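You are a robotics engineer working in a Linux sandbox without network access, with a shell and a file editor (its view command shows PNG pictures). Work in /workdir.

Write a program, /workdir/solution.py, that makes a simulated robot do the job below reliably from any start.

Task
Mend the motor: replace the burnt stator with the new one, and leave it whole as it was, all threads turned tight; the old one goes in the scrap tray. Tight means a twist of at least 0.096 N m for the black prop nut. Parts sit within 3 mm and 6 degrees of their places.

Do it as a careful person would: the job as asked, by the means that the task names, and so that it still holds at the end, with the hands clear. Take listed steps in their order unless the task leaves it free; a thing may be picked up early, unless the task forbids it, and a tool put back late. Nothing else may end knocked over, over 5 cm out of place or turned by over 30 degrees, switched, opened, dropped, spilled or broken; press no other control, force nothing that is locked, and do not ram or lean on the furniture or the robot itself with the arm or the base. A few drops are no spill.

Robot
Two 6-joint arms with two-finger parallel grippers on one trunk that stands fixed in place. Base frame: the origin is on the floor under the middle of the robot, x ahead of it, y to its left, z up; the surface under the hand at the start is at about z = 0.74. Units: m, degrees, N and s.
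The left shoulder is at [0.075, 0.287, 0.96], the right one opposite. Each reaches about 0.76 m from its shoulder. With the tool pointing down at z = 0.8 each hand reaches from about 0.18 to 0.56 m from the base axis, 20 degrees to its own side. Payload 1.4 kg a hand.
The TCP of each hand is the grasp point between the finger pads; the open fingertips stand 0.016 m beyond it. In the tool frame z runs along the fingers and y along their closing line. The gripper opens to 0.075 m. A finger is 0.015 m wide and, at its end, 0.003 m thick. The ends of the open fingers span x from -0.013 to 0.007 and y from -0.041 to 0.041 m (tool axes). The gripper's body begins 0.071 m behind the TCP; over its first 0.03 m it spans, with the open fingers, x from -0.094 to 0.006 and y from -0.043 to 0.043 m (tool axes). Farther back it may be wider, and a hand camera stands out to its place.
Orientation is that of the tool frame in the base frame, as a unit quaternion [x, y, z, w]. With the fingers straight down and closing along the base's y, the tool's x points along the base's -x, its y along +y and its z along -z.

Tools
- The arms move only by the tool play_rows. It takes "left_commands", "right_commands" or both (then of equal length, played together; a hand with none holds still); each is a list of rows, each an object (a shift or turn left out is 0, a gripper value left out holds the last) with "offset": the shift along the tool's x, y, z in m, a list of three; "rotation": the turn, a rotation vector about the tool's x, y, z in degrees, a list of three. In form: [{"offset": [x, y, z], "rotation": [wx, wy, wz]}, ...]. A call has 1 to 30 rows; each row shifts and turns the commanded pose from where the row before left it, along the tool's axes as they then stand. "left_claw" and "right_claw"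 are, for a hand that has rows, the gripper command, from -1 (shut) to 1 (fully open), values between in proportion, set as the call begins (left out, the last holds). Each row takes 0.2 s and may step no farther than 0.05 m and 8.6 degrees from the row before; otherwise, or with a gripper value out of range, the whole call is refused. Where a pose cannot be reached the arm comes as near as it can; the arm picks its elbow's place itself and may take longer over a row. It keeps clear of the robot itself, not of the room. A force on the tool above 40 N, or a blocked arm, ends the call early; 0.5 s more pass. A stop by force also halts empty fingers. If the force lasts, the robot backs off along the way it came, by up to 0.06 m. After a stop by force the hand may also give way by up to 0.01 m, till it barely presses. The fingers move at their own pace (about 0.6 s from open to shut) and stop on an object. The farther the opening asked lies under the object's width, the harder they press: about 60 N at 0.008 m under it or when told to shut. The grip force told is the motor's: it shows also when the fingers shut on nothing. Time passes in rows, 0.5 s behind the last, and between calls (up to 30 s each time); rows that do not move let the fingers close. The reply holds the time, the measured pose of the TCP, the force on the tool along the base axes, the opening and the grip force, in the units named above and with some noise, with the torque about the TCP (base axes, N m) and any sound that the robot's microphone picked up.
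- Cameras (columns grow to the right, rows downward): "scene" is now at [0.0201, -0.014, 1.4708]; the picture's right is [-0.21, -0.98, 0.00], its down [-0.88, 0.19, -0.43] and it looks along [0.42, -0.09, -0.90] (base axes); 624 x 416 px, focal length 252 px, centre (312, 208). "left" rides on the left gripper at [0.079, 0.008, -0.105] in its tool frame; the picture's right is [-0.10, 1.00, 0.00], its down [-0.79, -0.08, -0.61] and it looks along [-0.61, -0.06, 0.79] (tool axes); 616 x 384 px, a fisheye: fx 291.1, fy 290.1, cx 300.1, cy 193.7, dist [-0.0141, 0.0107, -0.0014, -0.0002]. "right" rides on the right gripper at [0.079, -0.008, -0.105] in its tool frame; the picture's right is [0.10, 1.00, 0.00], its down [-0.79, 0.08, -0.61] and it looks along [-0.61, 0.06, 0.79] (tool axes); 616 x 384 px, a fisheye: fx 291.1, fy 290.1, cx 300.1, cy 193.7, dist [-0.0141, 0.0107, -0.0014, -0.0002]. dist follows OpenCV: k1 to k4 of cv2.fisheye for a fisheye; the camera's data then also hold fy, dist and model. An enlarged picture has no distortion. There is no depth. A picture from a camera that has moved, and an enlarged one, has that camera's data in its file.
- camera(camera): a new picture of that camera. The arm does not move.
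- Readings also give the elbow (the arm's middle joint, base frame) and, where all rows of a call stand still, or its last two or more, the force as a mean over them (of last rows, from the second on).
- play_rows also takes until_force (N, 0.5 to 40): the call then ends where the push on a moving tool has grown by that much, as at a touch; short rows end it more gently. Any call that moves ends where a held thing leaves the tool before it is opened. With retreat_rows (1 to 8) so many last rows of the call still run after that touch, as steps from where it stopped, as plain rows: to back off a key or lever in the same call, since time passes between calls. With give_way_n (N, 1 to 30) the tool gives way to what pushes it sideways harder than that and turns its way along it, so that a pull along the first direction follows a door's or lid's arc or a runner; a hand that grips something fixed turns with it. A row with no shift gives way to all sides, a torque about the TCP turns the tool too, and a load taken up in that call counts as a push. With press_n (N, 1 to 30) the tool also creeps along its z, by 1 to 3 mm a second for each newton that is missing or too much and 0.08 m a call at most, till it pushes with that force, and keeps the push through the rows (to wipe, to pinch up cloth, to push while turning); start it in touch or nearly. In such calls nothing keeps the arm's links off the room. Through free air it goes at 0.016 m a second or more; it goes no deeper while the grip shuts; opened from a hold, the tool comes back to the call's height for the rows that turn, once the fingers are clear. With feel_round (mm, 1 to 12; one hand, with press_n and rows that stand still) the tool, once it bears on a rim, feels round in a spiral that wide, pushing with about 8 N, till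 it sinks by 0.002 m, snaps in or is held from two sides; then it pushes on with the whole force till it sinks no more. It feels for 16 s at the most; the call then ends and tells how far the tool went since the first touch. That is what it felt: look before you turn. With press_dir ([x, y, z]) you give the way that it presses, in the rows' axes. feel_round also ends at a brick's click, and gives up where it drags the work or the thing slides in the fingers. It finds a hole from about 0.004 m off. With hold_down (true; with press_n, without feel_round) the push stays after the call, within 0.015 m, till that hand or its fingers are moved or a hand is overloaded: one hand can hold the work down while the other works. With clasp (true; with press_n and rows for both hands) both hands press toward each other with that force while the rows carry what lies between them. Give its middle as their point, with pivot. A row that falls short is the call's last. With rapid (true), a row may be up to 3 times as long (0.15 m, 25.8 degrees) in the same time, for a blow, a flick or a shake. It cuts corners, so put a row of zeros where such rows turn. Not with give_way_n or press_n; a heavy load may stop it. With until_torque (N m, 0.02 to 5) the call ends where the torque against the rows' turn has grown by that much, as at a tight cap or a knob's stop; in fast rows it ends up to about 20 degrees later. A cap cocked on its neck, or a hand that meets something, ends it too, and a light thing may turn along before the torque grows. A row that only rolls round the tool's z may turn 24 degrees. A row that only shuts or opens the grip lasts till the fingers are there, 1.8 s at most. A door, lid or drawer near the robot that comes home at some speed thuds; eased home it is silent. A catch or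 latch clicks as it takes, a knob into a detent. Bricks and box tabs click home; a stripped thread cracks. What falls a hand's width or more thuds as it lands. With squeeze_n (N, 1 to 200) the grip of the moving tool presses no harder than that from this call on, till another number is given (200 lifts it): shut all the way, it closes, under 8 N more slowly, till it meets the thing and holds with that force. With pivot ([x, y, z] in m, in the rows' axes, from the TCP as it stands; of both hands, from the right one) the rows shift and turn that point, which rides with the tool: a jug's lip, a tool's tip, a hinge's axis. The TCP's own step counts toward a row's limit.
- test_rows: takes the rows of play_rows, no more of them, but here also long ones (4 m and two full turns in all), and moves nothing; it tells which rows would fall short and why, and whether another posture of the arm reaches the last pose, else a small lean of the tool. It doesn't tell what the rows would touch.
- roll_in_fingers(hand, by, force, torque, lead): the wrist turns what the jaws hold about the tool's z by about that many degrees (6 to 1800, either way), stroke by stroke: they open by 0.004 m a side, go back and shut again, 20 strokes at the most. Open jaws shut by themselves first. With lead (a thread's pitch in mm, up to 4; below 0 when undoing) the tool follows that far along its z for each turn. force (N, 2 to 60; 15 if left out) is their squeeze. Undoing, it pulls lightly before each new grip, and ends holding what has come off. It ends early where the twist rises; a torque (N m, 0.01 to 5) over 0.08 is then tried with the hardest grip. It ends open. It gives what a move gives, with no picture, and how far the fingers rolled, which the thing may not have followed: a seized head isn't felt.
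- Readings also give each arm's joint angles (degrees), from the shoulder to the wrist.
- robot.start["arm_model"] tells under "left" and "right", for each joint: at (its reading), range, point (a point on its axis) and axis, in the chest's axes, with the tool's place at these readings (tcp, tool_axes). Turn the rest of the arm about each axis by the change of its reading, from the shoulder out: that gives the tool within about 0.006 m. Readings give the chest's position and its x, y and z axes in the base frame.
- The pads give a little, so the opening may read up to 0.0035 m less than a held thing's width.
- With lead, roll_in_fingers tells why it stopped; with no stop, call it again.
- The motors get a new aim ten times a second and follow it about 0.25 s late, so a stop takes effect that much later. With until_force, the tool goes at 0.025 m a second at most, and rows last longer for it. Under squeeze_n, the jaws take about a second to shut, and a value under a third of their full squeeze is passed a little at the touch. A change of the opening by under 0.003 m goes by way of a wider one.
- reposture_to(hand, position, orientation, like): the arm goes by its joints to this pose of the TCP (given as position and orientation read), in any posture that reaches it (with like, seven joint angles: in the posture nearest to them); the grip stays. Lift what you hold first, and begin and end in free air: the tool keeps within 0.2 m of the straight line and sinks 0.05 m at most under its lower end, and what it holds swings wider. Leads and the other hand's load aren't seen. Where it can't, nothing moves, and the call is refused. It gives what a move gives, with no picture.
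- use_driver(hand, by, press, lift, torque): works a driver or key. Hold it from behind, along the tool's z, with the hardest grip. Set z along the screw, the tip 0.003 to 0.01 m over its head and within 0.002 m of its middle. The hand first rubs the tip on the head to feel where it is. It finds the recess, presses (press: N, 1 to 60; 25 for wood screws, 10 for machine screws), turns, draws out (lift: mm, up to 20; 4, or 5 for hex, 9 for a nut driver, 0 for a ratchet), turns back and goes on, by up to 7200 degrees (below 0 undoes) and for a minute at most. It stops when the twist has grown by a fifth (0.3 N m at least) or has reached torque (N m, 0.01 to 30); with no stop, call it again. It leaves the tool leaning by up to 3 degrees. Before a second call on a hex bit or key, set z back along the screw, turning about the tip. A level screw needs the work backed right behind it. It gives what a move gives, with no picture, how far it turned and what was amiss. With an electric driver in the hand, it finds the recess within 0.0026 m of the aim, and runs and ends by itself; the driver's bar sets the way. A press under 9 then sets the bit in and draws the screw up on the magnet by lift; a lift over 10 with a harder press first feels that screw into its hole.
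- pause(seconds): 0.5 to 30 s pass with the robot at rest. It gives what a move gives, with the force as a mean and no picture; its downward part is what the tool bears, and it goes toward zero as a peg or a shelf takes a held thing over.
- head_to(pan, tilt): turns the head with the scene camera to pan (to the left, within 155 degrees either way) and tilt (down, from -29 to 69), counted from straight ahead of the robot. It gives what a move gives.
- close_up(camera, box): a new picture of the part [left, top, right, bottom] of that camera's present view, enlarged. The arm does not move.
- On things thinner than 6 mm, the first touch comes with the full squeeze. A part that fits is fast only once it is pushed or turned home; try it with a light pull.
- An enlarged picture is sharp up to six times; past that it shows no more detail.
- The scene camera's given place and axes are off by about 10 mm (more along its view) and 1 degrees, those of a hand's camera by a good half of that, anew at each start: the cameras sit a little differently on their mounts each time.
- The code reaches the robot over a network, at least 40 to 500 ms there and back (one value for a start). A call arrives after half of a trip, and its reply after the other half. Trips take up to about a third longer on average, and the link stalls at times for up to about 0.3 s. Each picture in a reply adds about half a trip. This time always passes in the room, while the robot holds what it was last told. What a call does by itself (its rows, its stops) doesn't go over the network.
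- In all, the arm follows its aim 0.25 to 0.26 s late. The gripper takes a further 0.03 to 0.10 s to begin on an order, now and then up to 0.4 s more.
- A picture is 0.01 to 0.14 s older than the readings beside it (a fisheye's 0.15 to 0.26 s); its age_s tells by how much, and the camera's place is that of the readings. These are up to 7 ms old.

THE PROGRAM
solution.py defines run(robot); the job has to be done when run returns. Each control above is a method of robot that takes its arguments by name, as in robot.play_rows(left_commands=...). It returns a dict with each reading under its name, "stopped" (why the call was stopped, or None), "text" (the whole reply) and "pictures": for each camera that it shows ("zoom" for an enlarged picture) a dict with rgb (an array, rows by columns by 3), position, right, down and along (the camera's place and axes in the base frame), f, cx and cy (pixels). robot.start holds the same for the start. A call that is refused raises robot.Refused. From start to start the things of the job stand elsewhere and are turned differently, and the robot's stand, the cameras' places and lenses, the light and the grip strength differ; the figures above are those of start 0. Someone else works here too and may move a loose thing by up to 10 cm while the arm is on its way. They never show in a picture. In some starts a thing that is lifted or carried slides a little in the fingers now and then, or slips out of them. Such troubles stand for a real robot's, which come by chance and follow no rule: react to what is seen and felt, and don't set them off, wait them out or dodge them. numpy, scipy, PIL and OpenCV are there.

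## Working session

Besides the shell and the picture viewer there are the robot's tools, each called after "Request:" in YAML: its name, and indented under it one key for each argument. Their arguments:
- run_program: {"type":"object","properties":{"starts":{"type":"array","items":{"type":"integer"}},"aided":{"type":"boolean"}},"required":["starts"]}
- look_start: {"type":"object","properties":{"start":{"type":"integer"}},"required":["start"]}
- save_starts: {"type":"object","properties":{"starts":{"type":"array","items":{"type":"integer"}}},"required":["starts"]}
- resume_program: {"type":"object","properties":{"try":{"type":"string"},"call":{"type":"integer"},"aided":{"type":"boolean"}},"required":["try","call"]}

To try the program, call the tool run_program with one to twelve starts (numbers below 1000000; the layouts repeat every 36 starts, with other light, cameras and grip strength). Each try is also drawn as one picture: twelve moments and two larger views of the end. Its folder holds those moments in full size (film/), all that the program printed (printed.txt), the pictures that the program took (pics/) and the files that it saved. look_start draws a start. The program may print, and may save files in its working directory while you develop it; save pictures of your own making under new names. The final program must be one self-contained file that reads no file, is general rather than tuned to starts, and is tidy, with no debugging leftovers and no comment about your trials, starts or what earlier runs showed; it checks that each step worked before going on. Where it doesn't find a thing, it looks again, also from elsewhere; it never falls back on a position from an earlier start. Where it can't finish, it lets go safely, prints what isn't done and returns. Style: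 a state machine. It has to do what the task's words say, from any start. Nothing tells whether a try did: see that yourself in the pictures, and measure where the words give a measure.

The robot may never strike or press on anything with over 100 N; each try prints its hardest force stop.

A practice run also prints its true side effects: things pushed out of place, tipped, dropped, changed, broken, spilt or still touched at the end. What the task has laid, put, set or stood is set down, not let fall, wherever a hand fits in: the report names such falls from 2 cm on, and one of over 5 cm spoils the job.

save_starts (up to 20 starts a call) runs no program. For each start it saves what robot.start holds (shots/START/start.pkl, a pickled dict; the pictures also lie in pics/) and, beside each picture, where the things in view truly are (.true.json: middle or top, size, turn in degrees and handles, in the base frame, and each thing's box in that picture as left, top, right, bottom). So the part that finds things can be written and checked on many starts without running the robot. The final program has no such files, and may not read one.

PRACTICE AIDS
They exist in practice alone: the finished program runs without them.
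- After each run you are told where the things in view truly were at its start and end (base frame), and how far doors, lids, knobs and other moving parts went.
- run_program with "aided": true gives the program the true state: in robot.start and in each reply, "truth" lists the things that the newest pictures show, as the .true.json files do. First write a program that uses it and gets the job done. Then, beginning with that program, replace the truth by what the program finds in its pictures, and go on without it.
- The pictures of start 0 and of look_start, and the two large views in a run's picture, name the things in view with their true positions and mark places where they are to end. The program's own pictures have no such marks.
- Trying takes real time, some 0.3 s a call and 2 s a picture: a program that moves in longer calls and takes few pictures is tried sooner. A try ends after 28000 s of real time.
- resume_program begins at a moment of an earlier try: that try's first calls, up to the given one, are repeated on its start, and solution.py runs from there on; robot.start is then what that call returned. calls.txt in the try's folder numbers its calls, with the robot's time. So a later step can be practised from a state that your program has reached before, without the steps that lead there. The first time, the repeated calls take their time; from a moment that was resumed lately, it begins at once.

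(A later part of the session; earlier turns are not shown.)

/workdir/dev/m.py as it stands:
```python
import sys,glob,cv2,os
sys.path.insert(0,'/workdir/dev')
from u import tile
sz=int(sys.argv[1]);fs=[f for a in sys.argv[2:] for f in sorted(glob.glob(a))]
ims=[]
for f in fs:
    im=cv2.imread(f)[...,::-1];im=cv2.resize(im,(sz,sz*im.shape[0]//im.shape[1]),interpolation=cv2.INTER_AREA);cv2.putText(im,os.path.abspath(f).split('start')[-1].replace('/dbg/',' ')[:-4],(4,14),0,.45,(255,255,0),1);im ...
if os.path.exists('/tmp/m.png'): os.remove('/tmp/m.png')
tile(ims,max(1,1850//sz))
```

```bash
cd /workdir && cat runs/034_start35/log.txt | cut -c1-220 | head -150; ls runs/034_start35/dbg | head -100
```

```text
[0]       TRUTH motor test stand [0.403, -0.187] [0.74, 0.856] yaw -162.0 tilt 0
[0]       TRUTH stator [0.356, 0.016] [0.74, 0.756] yaw -52.0 tilt 0
[0]       TRUTH motor bell [0.403, -0.187] [0.794, 0.816] yaw -162.0 tilt 0
[0]       TRUTH long propeller [0.403, -0.187] [0.816, 0.826] yaw -72.0 tilt 0
[0]       TRUTH orange collar [0.403, -0.187] [0.826, 0.835] yaw -162.0 tilt 0
[0]       TRUTH black prop nut [0.403, -0.187] [0.835, 0.847] yaw -162.0 tilt 0
[0]       TRUTH red spinner [0.403, -0.187] [0.848, 0.868] yaw -162.0 tilt 0
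[0]       TRUTH burnt stator [0.403, -0.187] [0.786, 0.802] yaw -162.0 tilt 0
[0]       TRUTH motor leaflet [0.616, -0.32] [0.74, 1.005] yaw -122.0 tilt 0
[0]       TRUTH scrap tray [0.483, 0.019] [0.74, 0.764] yaw -135.0 tilt 0
[0] STATE survey None cpu 0
 .1 r 10  t 2.6 p [ 220.7 -400.7 1009.4] lag [ 0.7 -0.7 -0.6] [-0.2 -0.2 -0.6] F [-0.27, -0.2, -0.08] Tz -0.03 w 75.1 0.1 
 .2 l 18  t 6.8 p [ 201.   238.6 1009.3] lag [ 1.  -1.3 -0.7] [-0.5 -0.2  0.1] F [-0.25, 0.28, -1.0] Tz -0.01 w 75.1 0.0 
[3] mat shares {'motor': 0.0, 'scrap': 0.0, 'new s': 0.0}
[3] likely motor stand [ 0.42   -0.1825] 20 0.83
[3] recognise motor stand q0.86 c0.74 [ 419.5 -180.7  742.5] d [-0.5  1.8  2.5] yaw 18.2 tilt 0.9
[3] likely scrap tray [0.5025 0.0275] 40 1.0
[3] recognise scrap tray q1.00 c1.00 [495.4  27.5 746. ] d [-7.1  0.   6. ] yaw 44.5 tilt 0.4
[3] likely new stator [0.3725 0.0225] 0 0.61
[3] recognise new stator q0.99 c0.35 [372.2  23.9 737.3] d [-0.3  1.4 -2.7] yaw -12.5 tilt 0.4
[3] STATE choose None cpu 3
 .4 r 15 {'right_claw': 1.0} t 13.4 p [ 314.9 -215.3  930.4] lag [-1.1  0.4  0.4] [ 0.4  0.1 -0.2] F [-1.18, -0.44, -0.46] Tz -0.01 w 75.1 0.1 
[6] fingers right 0.95 [ 7.2358 -5.4568  4.0189]
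[7] sight q0.97 moved [19.9  0.5  1.3] turn 4.6 twist 0.0
[7] MOVE spinner right cost 0.29 lean -0 yaws [18, 0] goal [ 0.3525 -0.3075  0.74  ] 0
[7] STATE pick_up spinner cpu 4
 .8 r 11 {'right_claw': -0.125} t 17.8 p [ 418.2 -181.3  896.2] lag [-2.5  0.1  0.7] [0.2 0.3 0.7] F [-1.79, -0.81, -0.35] Tz 0.02 w 33.3 0.0 
[9] sight q0.95 moved [-0.8 -1.7 -1.9] turn 0.4 twist 4.6
[9] recognise spinner q1.00 c1.00 [ 420.8 -181.4  848.3] d [-0.  -0.   0.3] yaw 18.2 tilt 0.0
 .10 r 4  t 19.7 p [ 419.1 -180.7  881.1] lag [-1.6  0.6  2.3] [0.2 0.3 0.4] F [-0.26, -0.24, 0.63] Tz 0.02 w 33.3 0.2 
 .11 r 5  t 21.3 p [ 420.2 -180.9  858.3] lag [-0.5  0.4  1.6] [0.2 0.2 0.3] F [-0.24, -0.25, 0.9] Tz 0.02 w 33.3 0.1 
[12] sight q0.97 moved [-0.1  0.2 -0. ] turn 0.2 twist 4.9
[12] recognise spinner q1.00 c0.99 [ 420.8 -181.4  848.4] d [-0.  -0.   0.2] yaw 18.1 tilt 0.0
 .13 r 3  t 22.9 p [ 420.4 -181.2  856.3] lag [-0.8  0.6  2. ] [0.  0.1 0.2] F [-0.07, 0.0, 0.58] Tz 0.0 w 33.3 0.0 
[14]       TRUTH red spinner [0.403, -0.187] [0.848, 0.868] yaw -163.0 tilt 0
 .14 r 2 {'squeeze_n': 200, 'right_claw': -1.0} t 24.1 p [ 420.6 -181.7  856.1] lag [-0.6  0.1  1.8] [-0.1  0.1  0.2] F [-1.04, -0.24, 1.99] Tz 0.0 w 17.0 59.4 
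 .15 r 3  t 25.3 p [ 420.4 -181.9  856.8] lag [-0.7 -0.1  0.5] [-0.1  0.1  0.2] F [-0.16, -0.14, 1.6] Tz 0.01 w 17.0 59.4 
 .16 r 3  t 26.6 p [ 420.2 -181.3  856.9] lag [-1.   0.5 -0.6] [-0.1  0.1  0.3] F [-1.97, -0.7, -2.41] Tz 0.01 w 17.0 58.6 
[17]       TRUTH red spinner [0.404, -0.187] [0.85, 0.87] yaw -163.0 tilt 0
 .17 r 3  t 27.8 p [ 420.7 -181.3  858.3] lag [-0.5  0.5 -0.4] [-0.1  0.1  0.3] F [-2.21, -0.61, -2.93] Tz 0.0 w 17.0 58.6 heard: pop
 .18 r 3  t 29.0 p [ 420.6 -181.5  858.7] lag [-0.6  0.3 -1.2] [-0.1  0.1  0.3] F [-0.24, 0.12, -0.23] Tz 0.01 w 17.0 59.3 
[19]       TRUTH red spinner [0.404, -0.187] [0.851, 0.871] yaw -163.0 tilt 0
 .19 r 3  t 30.2 p [ 420.7 -181.1  859.8] lag [-0.5  0.7 -1.3] [-0.1  0.2  0.3] F [-0.65, -0.11, -0.98] Tz 0.01 w 17.0 58.9 
[20]       TRUTH red spinner [0.403, -0.187] [0.864, 0.884] yaw -163.0 tilt 0
 .20 r 6 {'squeeze_n': 200, 'right_claw': -1.0} t 32.1 p [ 420.1 -182.7  873.1] lag [-1.1 -0.9 -3.9] [-0.1  0.2  0.2] F [0.42, 0.24, -1.06] Tz 0.0 w 17.0 58.6 
[21] recognise spinner q0.94 c0.99 [ 420.4 -182.7  865.5] d [ 0.2 -0.3  0. ] yaw 18.1 tilt 0.1
[21] hold [-0.3  0.1  7.7] [0.2 0.1 0. ]
[21] STATE lay_down spinner cpu 5
[22]       TRUTH red spinner [0.332, -0.306] [0.811, 0.832] yaw 178.0 tilt 1
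 .22 r 14  t 35.7 p [ 350.4 -307.4  818.4] lag [-1.7  0.   0.7] [-0.3  0.1 -0.4] F [0.0, -0.04, 0.66] Tz -0.02 w 17.0 59.1 
[23] bare 64 0
[24] recognise spinner q0.93 c0.97 [ 350.8 -307.6  810.7] d [ 0.1  0.  -0. ] yaw -0.4 tilt 0.4
[24] hold [-0.3  0.1  7.7] [0.2 0.1 0. ]
[25]       TRUTH red spinner [0.334, -0.306] [0.772, 0.792] yaw 178.0 tilt 1
 .25 r 6  t 37.9 p [ 352.3 -307.4  779.4] lag [0.1 0.1 1.7] [-0.3  0.  -0.4] F [-0.41, -0.09, 0.53] Tz -0.07 w 17.0 58.6 
[26]       TRUTH red spinner [0.334, -0.306] [0.747, 0.768] yaw 178.0 tilt 1
 .26 r 8  t 40.2 p [ 352.3 -307.2  754.9] lag [0.1 0.2 0.2] [-0.3  0.  -0.4] F [0.15, -0.03, 0.66] Tz -0.02 w 17.0 59.6 
[27]       TRUTH red spinner [0.334, -0.306] [0.746, 0.766] yaw 178.0 tilt 1
 .27 r 3  t 41.4 p [ 352.3 -307.2  753.5] lag [0.1 0.2 0.8] [-0.3  0.  -0.4] F [0.0, 0.13, 0.75] Tz -0.04 w 17.0 59.3 
[28]       TRUTH red spinner [0.334, -0.306] [0.744, 0.765] yaw 178.0 tilt 1
 .28 r 3  t 42.6 p [ 352.3 -307.4  751.5] lag [ 0.  -0.   0.8] [-0.3  0.  -0.4] F [0.22, 0.05, 0.77] Tz -0.03 w 17.0 59.4 
[29]       TRUTH red spinner [0.334, -0.306] [0.743, 0.763] yaw 178.0 tilt 1
 .29 r 3  t 43.9 p [ 352.3 -307.   749.7] lag [0.  0.3 1. ] [-0.3  0.  -0.3] F [-0.07, 0.06, 0.74] Tz 0.01 w 17.0 58.5 
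[30]       TRUTH red spinner [0.334, -0.306] [0.74, 0.76] yaw 178.0 tilt 1
 .30 r 3  t 45.0 p [ 351.7 -307.6  747.3] lag [-0.5 -0.3  0.6] [-0.3  0.2 -0.6] F [-0.15, 0.06, 0.74] Tz -0.01 w 17.0 58.8 
 .31 r 3  t 46.3 p [ 351.9 -307.5  746.6] lag [-0.4 -0.3  1.9] [-0.3  0.2 -0.4] F [-0.7, -0.18, 7.32] Tz -0.04 w 17.0 58.9 
 .32 r 3  t 47.5 p [ 352.1 -307.2  747.4] lag [-0.1  0.1  0.8] [-0.3  0.2 -0.4] F [-0.11, -0.03, 4.42] Tz -0.04 w 17.0 59.2 
[32] floor -0.3
[33]       TRUTH red spinner [0.334, -0.306] [0.74, 0.76] yaw 178.0 tilt 0
 .33 r 1 {'right_claw': -0.12} t 48.5 p [ 352.4 -307.1  747. ] lag [0.2 0.2 0.4] [-0.2  0.2 -0.4] F [-0.75, 0.12, 1.16] Tz -0.02 w 32.9 0.0 
 .34 r 7  t 50.5 p [ 351.4 -308.1  780.8] lag [-0.9 -0.8 -0.8] [-0.2  0.2 -0.6] F [0.1, 0.56, -0.98] Tz 0.0 w 32.9 0.0 
[35] recognise spinner q1.00 c0.99 [ 352.8 -309.4  739.1] d [ 0.3 -2.1 -0.7] yaw 0.3 tilt 0.6
[35] STATE survey spinner cpu 5
 .36 r 15  t 54.4 p [ 240.1 -400.7 1009.7] lag [1.8 0.4 0.3] [ 0.4 -0.2 -0.5] F [0.07, -0.17, -0.66] Tz -0.05 w 32.9 0.1 
[37] mat shares {'motor': 0.01, 'scrap': 0.0, 'spinn': 0.38, 'new s': 0.24}
[37] STATE choose spinner cpu 5
[37] MOVE prop nut right cost 0.10 lean -0 yaws [18, 18] goal [ 0.4208 -0.1814  0.835 ] 18
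[37] STATE loosen prop nut cpu 6
 .38 r 18 {'right_claw': 0.032} t 59.6 p [ 422.7 -181.7  878. ] lag [ 1.9 -0.4  2.5] [ 0.4  0.1 -0.6] F [-0.52, 0.49, 0.79] Tz -0.02 w 38.9 0.0 
[39] sight q0.95 moved [-0.7  1.7 -0.4] turn 0.2 twist 4.8
[39] recognise prop nut q0.94 c1.00 [ 420.8 -181.4  835.2] d [0.  0.  0.2] yaw 17.9 tilt 0.0
 .40 r 5  t 61.6 p [ 420.4 -180.9  861.7] lag [-0.4  0.5  3. ] [ 0.4  0.1 -0.2] F [0.01, -0.05, 0.94] Tz -0.05 w 38.9 0.1 
 .41 r 4  t 63.0 p [ 419.6 -181.2  846.8] lag [-1.3  0.2  2.1] [ 0.4  0.1 -0.2] F [-0.01, 0.02, 0.26] Tz 0.01 w 38.9 0.1 
[42] sight q0.97 moved [ 0.6 -0.2  0.5] turn 0.1 twist 4.9
[42] recognise prop nut q0.92 c1.00 [ 420.8 -181.3  835.3] d [0.  0.  0.1] yaw 18.1 tilt 0.0
 .43 r 3  t 64.7 p [ 420.4 -180.5  842.9] lag [-1.5  1.   1.2] [ 0.3  0.2 -0.1] F [-0.36, -0.15, 0.36] Tz -0.01 w 38.9 0.0 
 .44 r 6 {'rapid': True, 'right_claw': 0.032} t 66.5 p [ 417.8 -180.7  842. ] lag [-2.8  0.7 -1.8] [ 0.1  0.9 -0.8] F [1.11, 0.53, -0.41] Tz -0.01 w 38.9 0.1 
[45] sight q0.97 moved [ 0.9 -1.4 -2.5] turn 0.8 twist 5.0
[45] recognise prop nut q0.96 c0.99 [ 420.8 -181.3  835.4] d [0.  0.  0.1] yaw 18.5 tilt 0.0
 .46 r 6 {'rapid': True, 'right_claw': 0.032} t 68.7 p [ 422.5 -182.9  844.2] lag [ 1.7 -1.4  0.4] [-0.4 -0.2  0.7] F [0.01, -0.11, 0.21] Tz 0.02 w 38.9 0.0 
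[47] sight q0.97 moved [-0.4  0.5  1.9] turn 0.9 twist 4.8
[47] recognise prop nut q0.88 c1.00 [ 420.8 -181.3  835.4] d [0. 0. 0.] yaw 18.6 tilt 0.0
 .48 r 6 {'rapid': True, 'right_claw': 0.032} t 71.0 p [ 418.9 -182.5  842.5] lag [-1.9 -1.1 -1.4] [-0.2  0.4  0.7] F [1.63, 0.79, -0.28] Tz 0.05 w 38.9 0.1 
[49] sight q0.96 moved [-3.   1.3 -1.2] turn 1.0 twist 5.1
[49] recognise prop nut q0.94 c1.00 [ 420.8 -181.3  835.4] d [ 0.  0. -0.] yaw 18.5 tilt 0.0
 .50 r 3  t 72.7 p [ 417.6 -180.   841.7] lag [-3.   1.3 -2.2] [0.1 0.6 0.7] F [-0.29, -0.14, -0.62] Tz -0.01 w 38.9 0.2 
 .51 r 3  t 73.9 p [ 421.1 -180.5  844.5] lag [-1.5  1.7 -1.4] [0.3 0.1 0.5] F [0.16, -0.21, -1.1] Tz 0.0 w 38.9 0.1 
 .52 r 2 {'squeeze_n': 200, 'right_claw': -1.0} t 75.1 p [ 420.7 -182.   844.2] lag [-1.9  0.2 -1.7] [0.1 0.3 0.5] F [-1.06, 0.25, -0.07] Tz -0.02 w 22.6 59.5 
[53]       TRUTH black prop nut [0.403, -0.187] [0.836, 0.848] yaw -44.0 tilt 0
 .53 r 20  t 79.7 p [ 417.2 -179.4  844.8] lag [-0.  -0.1 -0.4] [-0.1 -0.  -1.3] F [1.1, 1.96, 2.43] Tz 0.01 w 22.6 59.0 
 .54 r 11 {'rapid': True, 'right_claw': 0.032} t 82.7 p [ 421.1 -181.3  844.6] lag [-1.4  0.9 -1.6] [0.3 0.6 0.7] F [1.7, 0.45, -0.54] Tz 0.04 w 38.9 0.1 
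 .55 r 2 {'squeeze_n': 200, 'right_claw': -1.0} t 83.9 p [ 420.6 -181.8  844.4] lag [-1.9  0.4 -1.8] [0.2 0.7 0.5] F [1.39, 0.8, 0.02] Tz 0.0 w 22.9 59.1 
[56]       TRUTH black prop nut [0.403, -0.187] [0.836, 0.848] yaw 74.0 tilt 0
 .56 r 20  t 88.6 p [ 416.8 -180.   845.1] lag [-0.4 -0.6 -0.3] [-0.1 -0.1 -1.1] F [0.96, 1.31, 1.3] Tz -0.03 w 22.9 59.3 
 .57 r 11 {'rapid': True, 'right_claw': 0.032} t 91.6 p [ 419.4 -181.   845.1] lag [-3.2  1.2 -1.4] [0.3 0.5 0.9] F [1.44, 0.5, 0.14] Tz -0.01 w 38.9 0.1 
 .58 r 2 {'squeeze_n': 200, 'right_claw': -1.0} t 92.8 p [ 419.6 -180.8  845.1] lag [-3.   1.4 -1.4] [0.3 0.5 0.6] F [1.44, 1.08, -0.1] Tz 0.06 w 22.9 58.7 
[59]       TRUTH black prop nut [0.403, -0.187] [0.836, 0.848] yaw -168.0 tilt 0
 .59 r 20  t 97.5 p [ 416.9 -180.7  845.1] lag [-0.3 -1.3 -1.1] [-0.6  0.2 -1.3] F [0.18, 1.3, 1.83] Tz -0.03 w 22.9 58.7 
[60]       TRUTH black prop nut [0.403, -0.187] [0.836, 0.848] yaw -167.0 tilt 0
 .60 r 11 {'rapid': True, 'right_claw': 0.032} t 100.5 p [ 421.5 -181.3  845.4] lag [-1.1  0.9 -1.4] [0.2 0.5 1. ] F [1.88, 0.55, -0.31] Tz 0.01 w 38.9 0.0 
 .61 r 2 {'squeeze_n': 200, 'right_claw': -1.0} t 101.7 p [ 421.2 -182.   845. ] lag [-1.4  0.2 -1.8] [0.1 0.6 0.6] F [0.93, 0.82, -0.25] Tz 0.02 w 22.6 59.5 
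[62]       TRUTH black prop nut [0.403, -0.187] [0.837, 0.849] yaw -49.0 tilt 0
 .62 r 20  t 106.4 p [ 417.1 -179.1  845.8] lag [-0.1  0.2 -0.3] [-0.1  0.2 -1.2] F [-0.27, 0.83, 0.44] Tz -0.04 w 22.6 59.1 
 .63 r 11 {'rapid': True, 'right_claw': 0.032} t 109.4 p [ 419.3 -182.6  845.2] lag [-3.2 -0.5 -1.9] [0.2 0.7 0.9] F [1.33, 0.4, -0.11] Tz 0.03 w 38.9 0.0 
 .64 r 3  t 110.6 p [ 422.2 -180.9  846.6] lag [-1.7  0.  -0.5] [0.3 0.2 0.6] F [-1.28, -0.37, -0.02] Tz 0.03 w 38.9 0.0 
 .65 r 3  t 111.8 p [ 422.4 -181.4  846.9] lag [-0.7 -0.2 -0.3] [0.2 0.3 0.5] F [0.76, -0.16, 0.0] Tz -0.01 w 38.9 0.0 
 .66 r 3  t 113.0 p [ 420.6 -180.9  846.3] lag [-1.5  0.3 -0.9] [0.3 0.4 0.6] F [1.76, 0.13, 0.11] Tz 0.01 w 38.9 0.0 
 .67 r 2 {'squeeze_n': 200, 'right_claw': -1.0} t 114.2 p [ 420.3 -180.8  845.9] lag [-1.8  0.4 -1.3] [0.3 0.4 0.6] F [2.47, 0.3, 1.18] Tz 0.06 w 22.6 59.1 
[68]       TRUTH black prop nut [0.403, -0.187] [0.837, 0.849] yaw 70.0 tilt 0
 .68 r 20  t 118.9 p [ 417.  -179.9  846.3] lag [-0.2 -0.6 -0.7] [-0.  -0.1 -0.9] F [1.55, 1.76, 0.58] Tz -0.04 w 22.6 59.4 
 .69 r 11 {'rapid': True, 'right_claw': 0.032} t 121.9 p [ 419.8 -180.6  846.2] lag [-2.2  0.6 -1.3] [0.1 0.6 0.7] F [1.72, 0.41, 0.13] Tz 0.01 w 38.9 0.0 
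 .70 r 2 {'squeeze_n': 200, 'right_claw': -1.0} t 123.1 p [ 419.5 -180.8  846.1] lag [-2.5  0.4 -1.4] [0.  0.7 0.6] F [0.67, 0.19, -0.29] Tz 0.02 w 22.9 59.2 
[71]       TRUTH black prop nut [0.403, -0.187] [0.837, 0.849] yaw -172.0 tilt 0
 .71 r 20  t 127.7 p [ 416.4 -180.   846.7] lag [-0.8 -0.6 -0.4] [-0.5  0.2 -1. ] F [1.83, 0.99, 2.21] Tz -0.03 w 22.9 59.3 
 .72 r 5 {'rapid': True, 'right_claw': 0.032} t 129.5 p [ 419.5 -179.9  846.3] lag [-1.2  1.3  0.4] [0.6 0.2 0.1] F [-0.33, -0.15, 0.21] Tz -0.01 w 38.9 0.1 
[73] sight q0.98 moved [ 3.8 -2.2 -0.5] turn 1.8 twist 5.5
[73] recognise prop nut q0.92 c0.98 [ 420.8 -181.3  837.4] d [-0.  0.  0.] yaw 18.6 tilt 0.0
 .74 r 6 {'rapid': True, 'right_claw': 0.032} t 131.7 p [ 421.8 -183.6  845.3] lag [ 1.  -2.1 -0.6] [-0.3  0.1  0.8] F [0.73, 0.56, 0.32] Tz 0.0 w 38.9 0.0 
[75] sight q0.96 moved [-1.2  1.1  1.5] turn 0.7 twist 4.8
[75] recognise prop nut q0.87 c0.99 [ 420.8 -181.3  837.4] d [0.  0.1 0. ] yaw 18.5 tilt 0.0
 .76 r 6 {'rapid': True, 'right_claw': 0.032} t 134.0 p [ 418.3 -182.2  844.4] lag [-2.4 -0.8 -1.5] [-0.3  0.5  0.8] F [1.23, 0.59, 0.34] Tz 0.03 w 38.9 0.2 
[77] sight q0.97 moved [-2.4  1.5 -0.7] turn 1.0 twist 5.1
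[77] recognise prop nut q0.93 c1.00 [ 420.8 -181.4  837.4] d [ 0.1 -0.  -0. ] yaw 17.8 tilt 0.0
 .78 r 3  t 135.6 p [ 418.5 -181.6  845. ] lag [-2.2 -0.2 -1. ] [0.3 0.4 1. ] F [0.16, -0.09, -0.56] Tz 0.01 w 38.9 0.2 
 .79 r 3  t 136.8 p [ 421.6 -180.5  846.6] lag [-0.5  0.7  0.6] [0.3 0.1 0.8] F [-1.26, -0.34, -0.41] Tz 0.01 w 38.9 0.1 
 .80 r 2 {'squeeze_n': 200, 'right_claw': -1.0} t 138.1 p [ 420.9 -181.4  846.4] lag [-1.1 -0.1  0.4] [0.  0.2 0.6] F [-2.07, -0.46, -0.1] Tz 0.01 w 22.6 58.7 
[81]       TRUTH black prop nut [0.403, -0.187] [0.838, 0.85] yaw -53.0 tilt 0
 .81 r 20  t 142.7 p [ 416.8 -178.   847.5] lag [-0.2  0.6 -0.1] [-0.  -0.  -1.1] F [0.26, 0.79, 0.75] Tz -0.07 w 22.6 58.8 
 .82 r 11 {'rapid': True, 'right_claw': 0.032} t 145.7 p [ 420.1 -181.   844.7] lag [-1.9  0.3 -1.6] [0.3 0.5 0.9] F [1.75, 0.5, -0.33] Tz 0.02 w 38.5 0.1 
 .83 r 2 {'squeeze_n': 200, 'right_claw': -1.0} t 146.9 p [ 420.2 -180.8  844.6] lag [-1.8  0.5 -1.7] [0.3 0.4 0.7] F [1.02, 0.35, 0.19] Tz 0.01 w 22.6 58.7 
[84]       TRUTH black prop nut [0.403, -0.187] [0.838, 0.85] yaw 66.0 tilt 0
 .84 r 20  t 151.6 p [ 416.5 -179.   845.1] lag [-0.5 -0.4 -0.6] [-0.2 -0.2 -0.6] F [1.92, 0.89, 1.34] Tz -0.07 w 22.6 59.0 
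 .85 r 11 {'rapid': True, 'right_claw': 0.032} t 154.6 p [ 419.3 -180.5  844.3] lag [-2.7  0.8 -2.3] [0.1 0.6 0.8] F [1.28, 0.13, -0.52] Tz 0.0 w 38.9 0.0 
 .86 r 3  t 155.8 p [ 421.3 -180.6  846. ] lag [-2.   1.6 -2.9] [0.2 0.3 0.6] F [0.03, 0.27, -1.18] Tz 0.03 w 38.9 0.1 
 .87 r 2 {'squeeze_n': 200, 'right_claw': -1.0} t 157.4 p [ 420.7 -181.3  846.6] lag [-2.7  0.9 -2.3] [0.2 0.2 0.5] F [1.1, 0.54, -0.17] Tz 0.03 w 22.6 58.9 
[88]       TRUTH black prop nut [0.403, -0.187] [0.838, 0.85] yaw -175.0 tilt 0
 .88 r 20  t 162.1 p [ 416.5 -179.   847.4] lag [-0.4 -0.4 -0.3] [-0.1  0.  -1.4] F [0.52, 0.67, 0.88] Tz -0.06 w 22.6 59.3 
 .89 r 11 {'rapid': True, 'right_claw': 0.032} t 165.0 p [ 421.8 -181.7  847.4] lag [-1.6  0.3 -1.8] [0.3 0.6 0.6] F [1.17, 0.49, -0.28] Tz 0.02 w 38.9 0.2 
 .90 r 2 {'squeeze_n': 200, 'right_claw': -1.0} t 166.2 p [ 421.5 -181.9  847.3] lag [-1.9  0.2 -1.9] [0.2 0.6 0.6] F [0.9, 0.23, -0.11] Tz 0.04 w 22.6 59.1 
[91]       TRUTH black prop nut [0.403, -0.187] [0.839, 0.851] yaw -55.0 tilt 0
003_chart.pkl
003_motor_stand.jpg
003_new_stator.jpg
003_scrap_tray.jpg
006_fingers.jpg
007_sight.jpg
009_sight.jpg
009_spinner.jpg
012_sight.jpg
012_spinner.jpg
021_spinner.jpg
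024_spinner.jpg
035_spinner.jpg
037_chart.pkl
039_prop_nut.jpg
039_sight.jpg
042_prop_nut.jpg
042_sight.jpg
045_prop_nut.jpg
045_sight.jpg
047_prop_nut.jpg
047_sight.jpg
049_prop_nut.jpg
049_sight.jpg
073_prop_nut.jpg
073_sight.jpg
075_prop_nut.jpg
075_sight.jpg
077_prop_nut.jpg
077_sight.jpg
100_prop_nut.jpg
100_sight.jpg
102_prop_nut.jpg
102_sight.jpg
104_prop_nut.jpg
104_sight.jpg
134_prop_nut.jpg
134_sight.jpg
136_prop_nut.jpg
136_sight.jpg
138_prop_nut.jpg
138_sight.jpg
147_prop_nut.jpg
154_chart.pkl
154_prop_nut.jpg
156_collar.jpg
156_sight.jpg
159_collar.jpg
159_sight.jpg
168_collar.jpg
175_chart.pkl
175_collar.jpg
177_propeller.jpg
177_sight.jpg
180_propeller.jpg
180_sight.jpg
188_propeller.jpg
191_propeller.jpg
201_propeller.jpg
203_chart.pkl
205_bell.jpg
205_sight.jpg
208_bell.jpg
208_sight.jpg
218_bell.jpg
221_bell.jpg
231_bell.jpg
233_chart.pkl
235_burnt_stator.jpg
235_sight.jpg
238_burnt_stator.jpg
238_sight.jpg
249_burnt_stator.jpg
251_scrap_tray.jpg
252_burnt_stator.jpg
265_burnt_stator.jpg
267_chart.pkl
269_new_stator.jpg
277_new_stator.jpg
281_new_stator.jpg
283_sight.jpg
285_new_stator.jpg
286_sight.jpg
299_sight.jpg
301_new_stator.jpg
302_sight.jpg
323_new_stator.jpg
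323_sight.jpg
325_chart.pkl
327_bell.jpg
335_bell.jpg
337_bell.jpg
337_chart.pkl
339_bell.jpg
345_bell.jpg
347_bell.jpg
347_chart.pkl
349_bell.jpg
356_bell.jpg
358_bell.jpg
```

```bash
cd /workdir && grep -vE '^ \.' runs/034_start35/log.txt | awk -F'[][]' '$2>=200 && $2<=360' | cut -c1-170 | grep -v "TRUTH black" | head -110
```

```text
[201] recognise propeller q0.94 c0.94 [ 293.5 -204.3  741.8] d [0.  0.3 1.4] yaw 79.3 tilt 1.1
[201] STATE survey propeller cpu 16
[203] mat shares {'motor': 0.0, 'scrap': 0.0, 'spinn': 0.38, 'new s': 0.24, 'colla': 0.01, 'prope': 0.19, 'prop ': 0.34}
[203] STATE choose propeller cpu 16
[203] MOVE bell right cost 0.47 lean -0 yaws [18, 0] goal [ 0.31   -0.3825  0.74  ] 0
[203] STATE pick_up bell cpu 17
[205] sight q0.94 moved [0.  0.1 0.1] turn 0.2 twist 5.0
[205] recognise bell q0.90 c0.99 [ 420.8 -181.4  793.8] d [ 0.   0.  -0.2] yaw 18.1 tilt 0.1
[208] sight q0.94 moved [-0.1 -0.4  0.1] turn 0.1 twist 5.1
[208] recognise bell q0.90 c0.99 [ 420.8 -181.3  793.7] d [ 0.   0.  -0.1] yaw 18.2 tilt 0.1
[210]       TRUTH motor bell [0.403, -0.187] [0.794, 0.816] yaw -162.0 tilt 1
[214]       TRUTH motor bell [0.404, -0.187] [0.795, 0.817] yaw -162.0 tilt 1
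[216]       TRUTH motor bell [0.404, -0.187] [0.795, 0.818] yaw -162.0 tilt 1
[217]       TRUTH motor bell [0.405, -0.187] [0.867, 0.889] yaw -162.0 tilt 1
[218] recognise bell q0.94 c0.71 [ 422.4 -181.8  868.1] d [-0.1 -0.3  0.1] yaw 18.2 tilt 0.7
[218] hold [0.  0.1 7.9] [-0.5  0.  -0.4]
[218] STATE lay_down bell cpu 18
[219]       TRUTH motor bell [0.293, -0.377] [0.811, 0.835] yaw 179.0 tilt 3
[220] bare 152 0
[221] recognise bell q0.86 c0.51 [ 310.4 -383.6  811.4] d [-0.  0. -0.] yaw -0.4 tilt 0.3
[221] hold [0.1 0.1 7.9] [-0.8  0.  -0.5]
[222]       TRUTH motor bell [0.292, -0.377] [0.771, 0.795] yaw 179.0 tilt 3
[223]       TRUTH motor bell [0.292, -0.376] [0.747, 0.772] yaw 179.0 tilt 3
[224]       TRUTH motor bell [0.292, -0.376] [0.745, 0.769] yaw 179.0 tilt 3
[225]       TRUTH motor bell [0.293, -0.377] [0.743, 0.767] yaw 179.0 tilt 3
[226]       TRUTH motor bell [0.292, -0.377] [0.741, 0.765] yaw 179.0 tilt 3
[227]       TRUTH motor bell [0.292, -0.376] [0.74, 0.764] yaw 179.0 tilt 3
[228] floor 0.1
[229]       TRUTH motor bell [0.292, -0.376] [0.74, 0.762] yaw 179.0 tilt 0
[231] recognise bell q0.90 c0.56 [ 308.6 -384.3  740.1] d [-0.5 -1.9  0. ] yaw -0.3 tilt 3.0
[231] STATE survey bell cpu 19
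[233] mat shares {'motor': 0.01, 'scrap': 0.0, 'spinn': 0.37, 'new s': 0.22, 'colla': 0.01, 'prope': 0.19, 'bell': 0.56, 'prop ': 0.35}
[233] STATE choose bell cpu 19
[233] MOVE burnt stator right cost 0.55 lean 15 yaws [18, 44] goal [0.4992 0.0278 0.744 ] 44
[233] STATE pick_up burnt stator cpu 19
[235] sight q0.92 moved [-0.9 -0.7 -4.8] turn 0.5 twist 5.0
[235] recognise burnt stator q0.93 c1.00 [ 420.8 -181.4  786.1] d [0.  0.  0.1] yaw 18.1 tilt 0.0
[238] sight q0.94 moved [ 0.1 -0.2  0.4] turn 0.1 twist 4.7
[238] recognise burnt stator q0.94 c1.00 [ 420.8 -181.3  786.1] d [0.1 0.  0.1] yaw 18.3 tilt 0.0
[245]       TRUTH burnt stator [0.403, -0.187] [0.787, 0.803] yaw -162.0 tilt 0
[246]       TRUTH burnt stator [0.403, -0.187] [0.788, 0.804] yaw -162.0 tilt 0
[247]       TRUTH burnt stator [0.403, -0.187] [0.789, 0.805] yaw -162.0 tilt 0
[248]       TRUTH burnt stator [0.403, -0.187] [0.867, 0.883] yaw -162.0 tilt 0
[249] recognise burnt stator q0.89 c0.99 [ 421.1 -180.   868.5] d [0.  0.2 0.2] yaw 18.7 tilt 0.1
[249] hold [-0.5 -0.1  9.8] [ -0.8 -14.7  -0.1]
[249] STATE lay_down burnt stator cpu 20
[250]       TRUTH burnt stator [0.482, 0.011] [0.804, 0.822] yaw -137.0 tilt 2
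[251] recognise scrap tray q0.92 c1.00 [495.6  34.4 744.6] d [-3.7  6.7  4.6] yaw 45.5 tilt 1.2
[252] recognise burnt stator q0.87 c1.00 [496.   26.3 810.1] d [-0.1 -0.1  0.2] yaw 43.9 tilt 0.8
[252] hold [-0.4 -0.   9.7] [ -0.6 -14.7  -0.2]
[253]       TRUTH burnt stator [0.481, 0.019] [0.777, 0.794] yaw -136.0 tilt 2
[254]       TRUTH burnt stator [0.481, 0.019] [0.754, 0.772] yaw -136.0 tilt 2
[255]       TRUTH burnt stator [0.48, 0.018] [0.751, 0.768] yaw -136.0 tilt 2
[256]       TRUTH burnt stator [0.48, 0.018] [0.75, 0.767] yaw -136.0 tilt 2
[257]       TRUTH burnt stator [0.481, 0.019] [0.747, 0.765] yaw -136.0 tilt 2
[258]       TRUTH burnt stator [0.481, 0.019] [0.746, 0.764] yaw -136.0 tilt 2
[259]       TRUTH burnt stator [0.481, 0.018] [0.744, 0.761] yaw -136.0 tilt 2
[260]       TRUTH burnt stator [0.481, 0.019] [0.744, 0.761] yaw -136.0 tilt 2
[262]       TRUTH burnt stator [0.481, 0.019] [0.744, 0.761] yaw -136.0 tilt 2
[262] floor -1.1
[263]       TRUTH burnt stator [0.481, 0.019] [0.744, 0.76] yaw -136.0 tilt 0
[265] recognise burnt stator q0.94 c1.00 [494.5  35.7 748.6] d [-0.4  1.3  1.1] yaw 44.9 tilt 1.5
[265] STATE survey burnt stator cpu 21
[267] mat shares {'motor': 0.01, 'scrap': 0.05, 'spinn': 0.38, 'new s': 0.24, 'colla': 0.01, 'prope': 0.19, 'bell': 0.55, 'burnt': 0.0, 'prop ': 0.35}
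[267] STATE choose burnt stator cpu 21
[267] MOVE new stator right cost 0.04 lean -0 yaws [17, 48] goal [ 0.4208 -0.1814  0.786 ] 18
[267] STATE pick_up new stator cpu 21
[269] recognise new stator q0.93 c0.39 [367.4  31.  737.6] d [-3.6  7.3 -2.4] yaw -21.9 tilt 1.4
[275] floor 0.5
[277] recognise new stator q0.86 c0.37 [367.9  31.7 738.5] d [0.3 0.8 0.3] yaw -22.0 tilt 0.5
[279]       TRUTH stator [0.355, 0.016] [0.74, 0.756] yaw -52.0 tilt 0
[280]       TRUTH stator [0.356, 0.017] [0.761, 0.777] yaw -52.0 tilt 0
[281] recognise new stator q0.83 c0.36 [369.1  31.4 760.2] d [ 0.  -1.   0.1] yaw -22.0 tilt 0.4
[281] hold [0.6 0.4 8.1] [30.6 -0.  -0.1]
[281] STATE put_on new stator cpu 22
[282]       TRUTH stator [0.406, -0.187] [0.875, 0.892] yaw -13.0 tilt 2
[283] sight q0.99 moved [ 2.1 -0.3  3.8] turn 0.2 twist 4.8
[284]       TRUTH stator [0.402, -0.188] [0.864, 0.881] yaw -13.0 tilt 2
[285] recognise new stator q0.92 c0.44 [ 420.3 -180.7  864.6] d [-0.1 -0.   0. ] yaw 17.8 tilt 0.7
[285] hold [0.7 0.4 8. ] [30.5 -0.1 -0.7]
[286] sight q0.97 moved [ 0.3 -0.3  0. ] turn 0.3 twist 4.7
[287]       TRUTH stator [0.401, -0.188] [0.856, 0.873] yaw -13.0 tilt 2
[288]       TRUTH stator [0.401, -0.187] [0.856, 0.873] yaw -13.0 tilt 1
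[289]       TRUTH stator [0.402, -0.187] [0.856, 0.873] yaw -13.0 tilt 1
[292]       TRUTH stator [0.403, -0.187] [0.856, 0.873] yaw -13.0 tilt 1
[294]       TRUTH stator [0.402, -0.187] [0.854, 0.871] yaw -13.0 tilt 1
[295]       TRUTH stator [0.403, -0.187] [0.854, 0.871] yaw -13.0 tilt 1
[296]       TRUTH stator [0.402, -0.187] [0.853, 0.87] yaw -13.0 tilt 1
[297]       TRUTH stator [0.402, -0.187] [0.852, 0.869] yaw -13.0 tilt 1
[298]       TRUTH stator [0.403, -0.187] [0.851, 0.868] yaw -13.0 tilt 1
[299] sight q0.98 moved [-0.3  0.2 -0.1] turn 0.1 twist 4.9
[300]       TRUTH stator [0.403, -0.186] [0.817, 0.834] yaw -13.0 tilt 1
[301] recognise new stator q0.85 c0.41 [ 420.7 -179.8  817.4] d [-0.1 -0.   0.1] yaw 18.1 tilt 0.6
[301] hold [0.8 0.4 8. ] [30.3 -0.3 -1. ]
[302] sight q1.00 moved [ 0.3 -0.2 -0.5] turn 0.1 twist 4.9
[303]       TRUTH stator [0.401, -0.188] [0.809, 0.825] yaw -13.0 tilt 1
[305]       TRUTH stator [0.404, -0.187] [0.81, 0.827] yaw -13.0 tilt 1
[307]       TRUTH stator [0.402, -0.187] [0.809, 0.826] yaw -13.0 tilt 1
[312]       TRUTH stator [0.402, -0.187] [0.806, 0.823] yaw -13.0 tilt 1
[313]       TRUTH stator [0.403, -0.187] [0.806, 0.822] yaw -13.0 tilt 1
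[314]       TRUTH stator [0.403, -0.187] [0.804, 0.821] yaw -13.0 tilt 1
[315]       TRUTH stator [0.403, -0.187] [0.803, 0.819] yaw -13.0 tilt 1
[316]       TRUTH stator [0.403, -0.187] [0.788, 0.805] yaw -13.0 tilt 1
[317]       TRUTH stator [0.403, -0.187] [0.787, 0.803] yaw -13.0 tilt 1
[318]       TRUTH stator [0.403, -0.187] [0.786, 0.802] yaw -13.0 tilt 1
[319]       TRUTH stator [0.403, -0.187] [0.786, 0.802] yaw -13.0 tilt 0
[320] seat -0.6
[323] sight q0.96 moved [-0.2  0.3 -0.7] turn 0.2 twist 4.9
[323] recognise new stator q0.97 c0.52 [ 420.7 -181.2  785.8] d [-0.   0.1 -0.2] yaw 17.9 tilt 0.0
[323] standoff -0.2 yaw -0.4
```

```bash
cd /workdir/dev && python3 m.py 380 '../runs/034_start35/dbg/231_bell.jpg' '../runs/034_start35/dbg/327_bell.jpg' '../runs/034_start35/dbg/33[579]_bell.jpg' '../runs/034_start35/dbg/345_bell.jpg'
```

```text
(no output)
```

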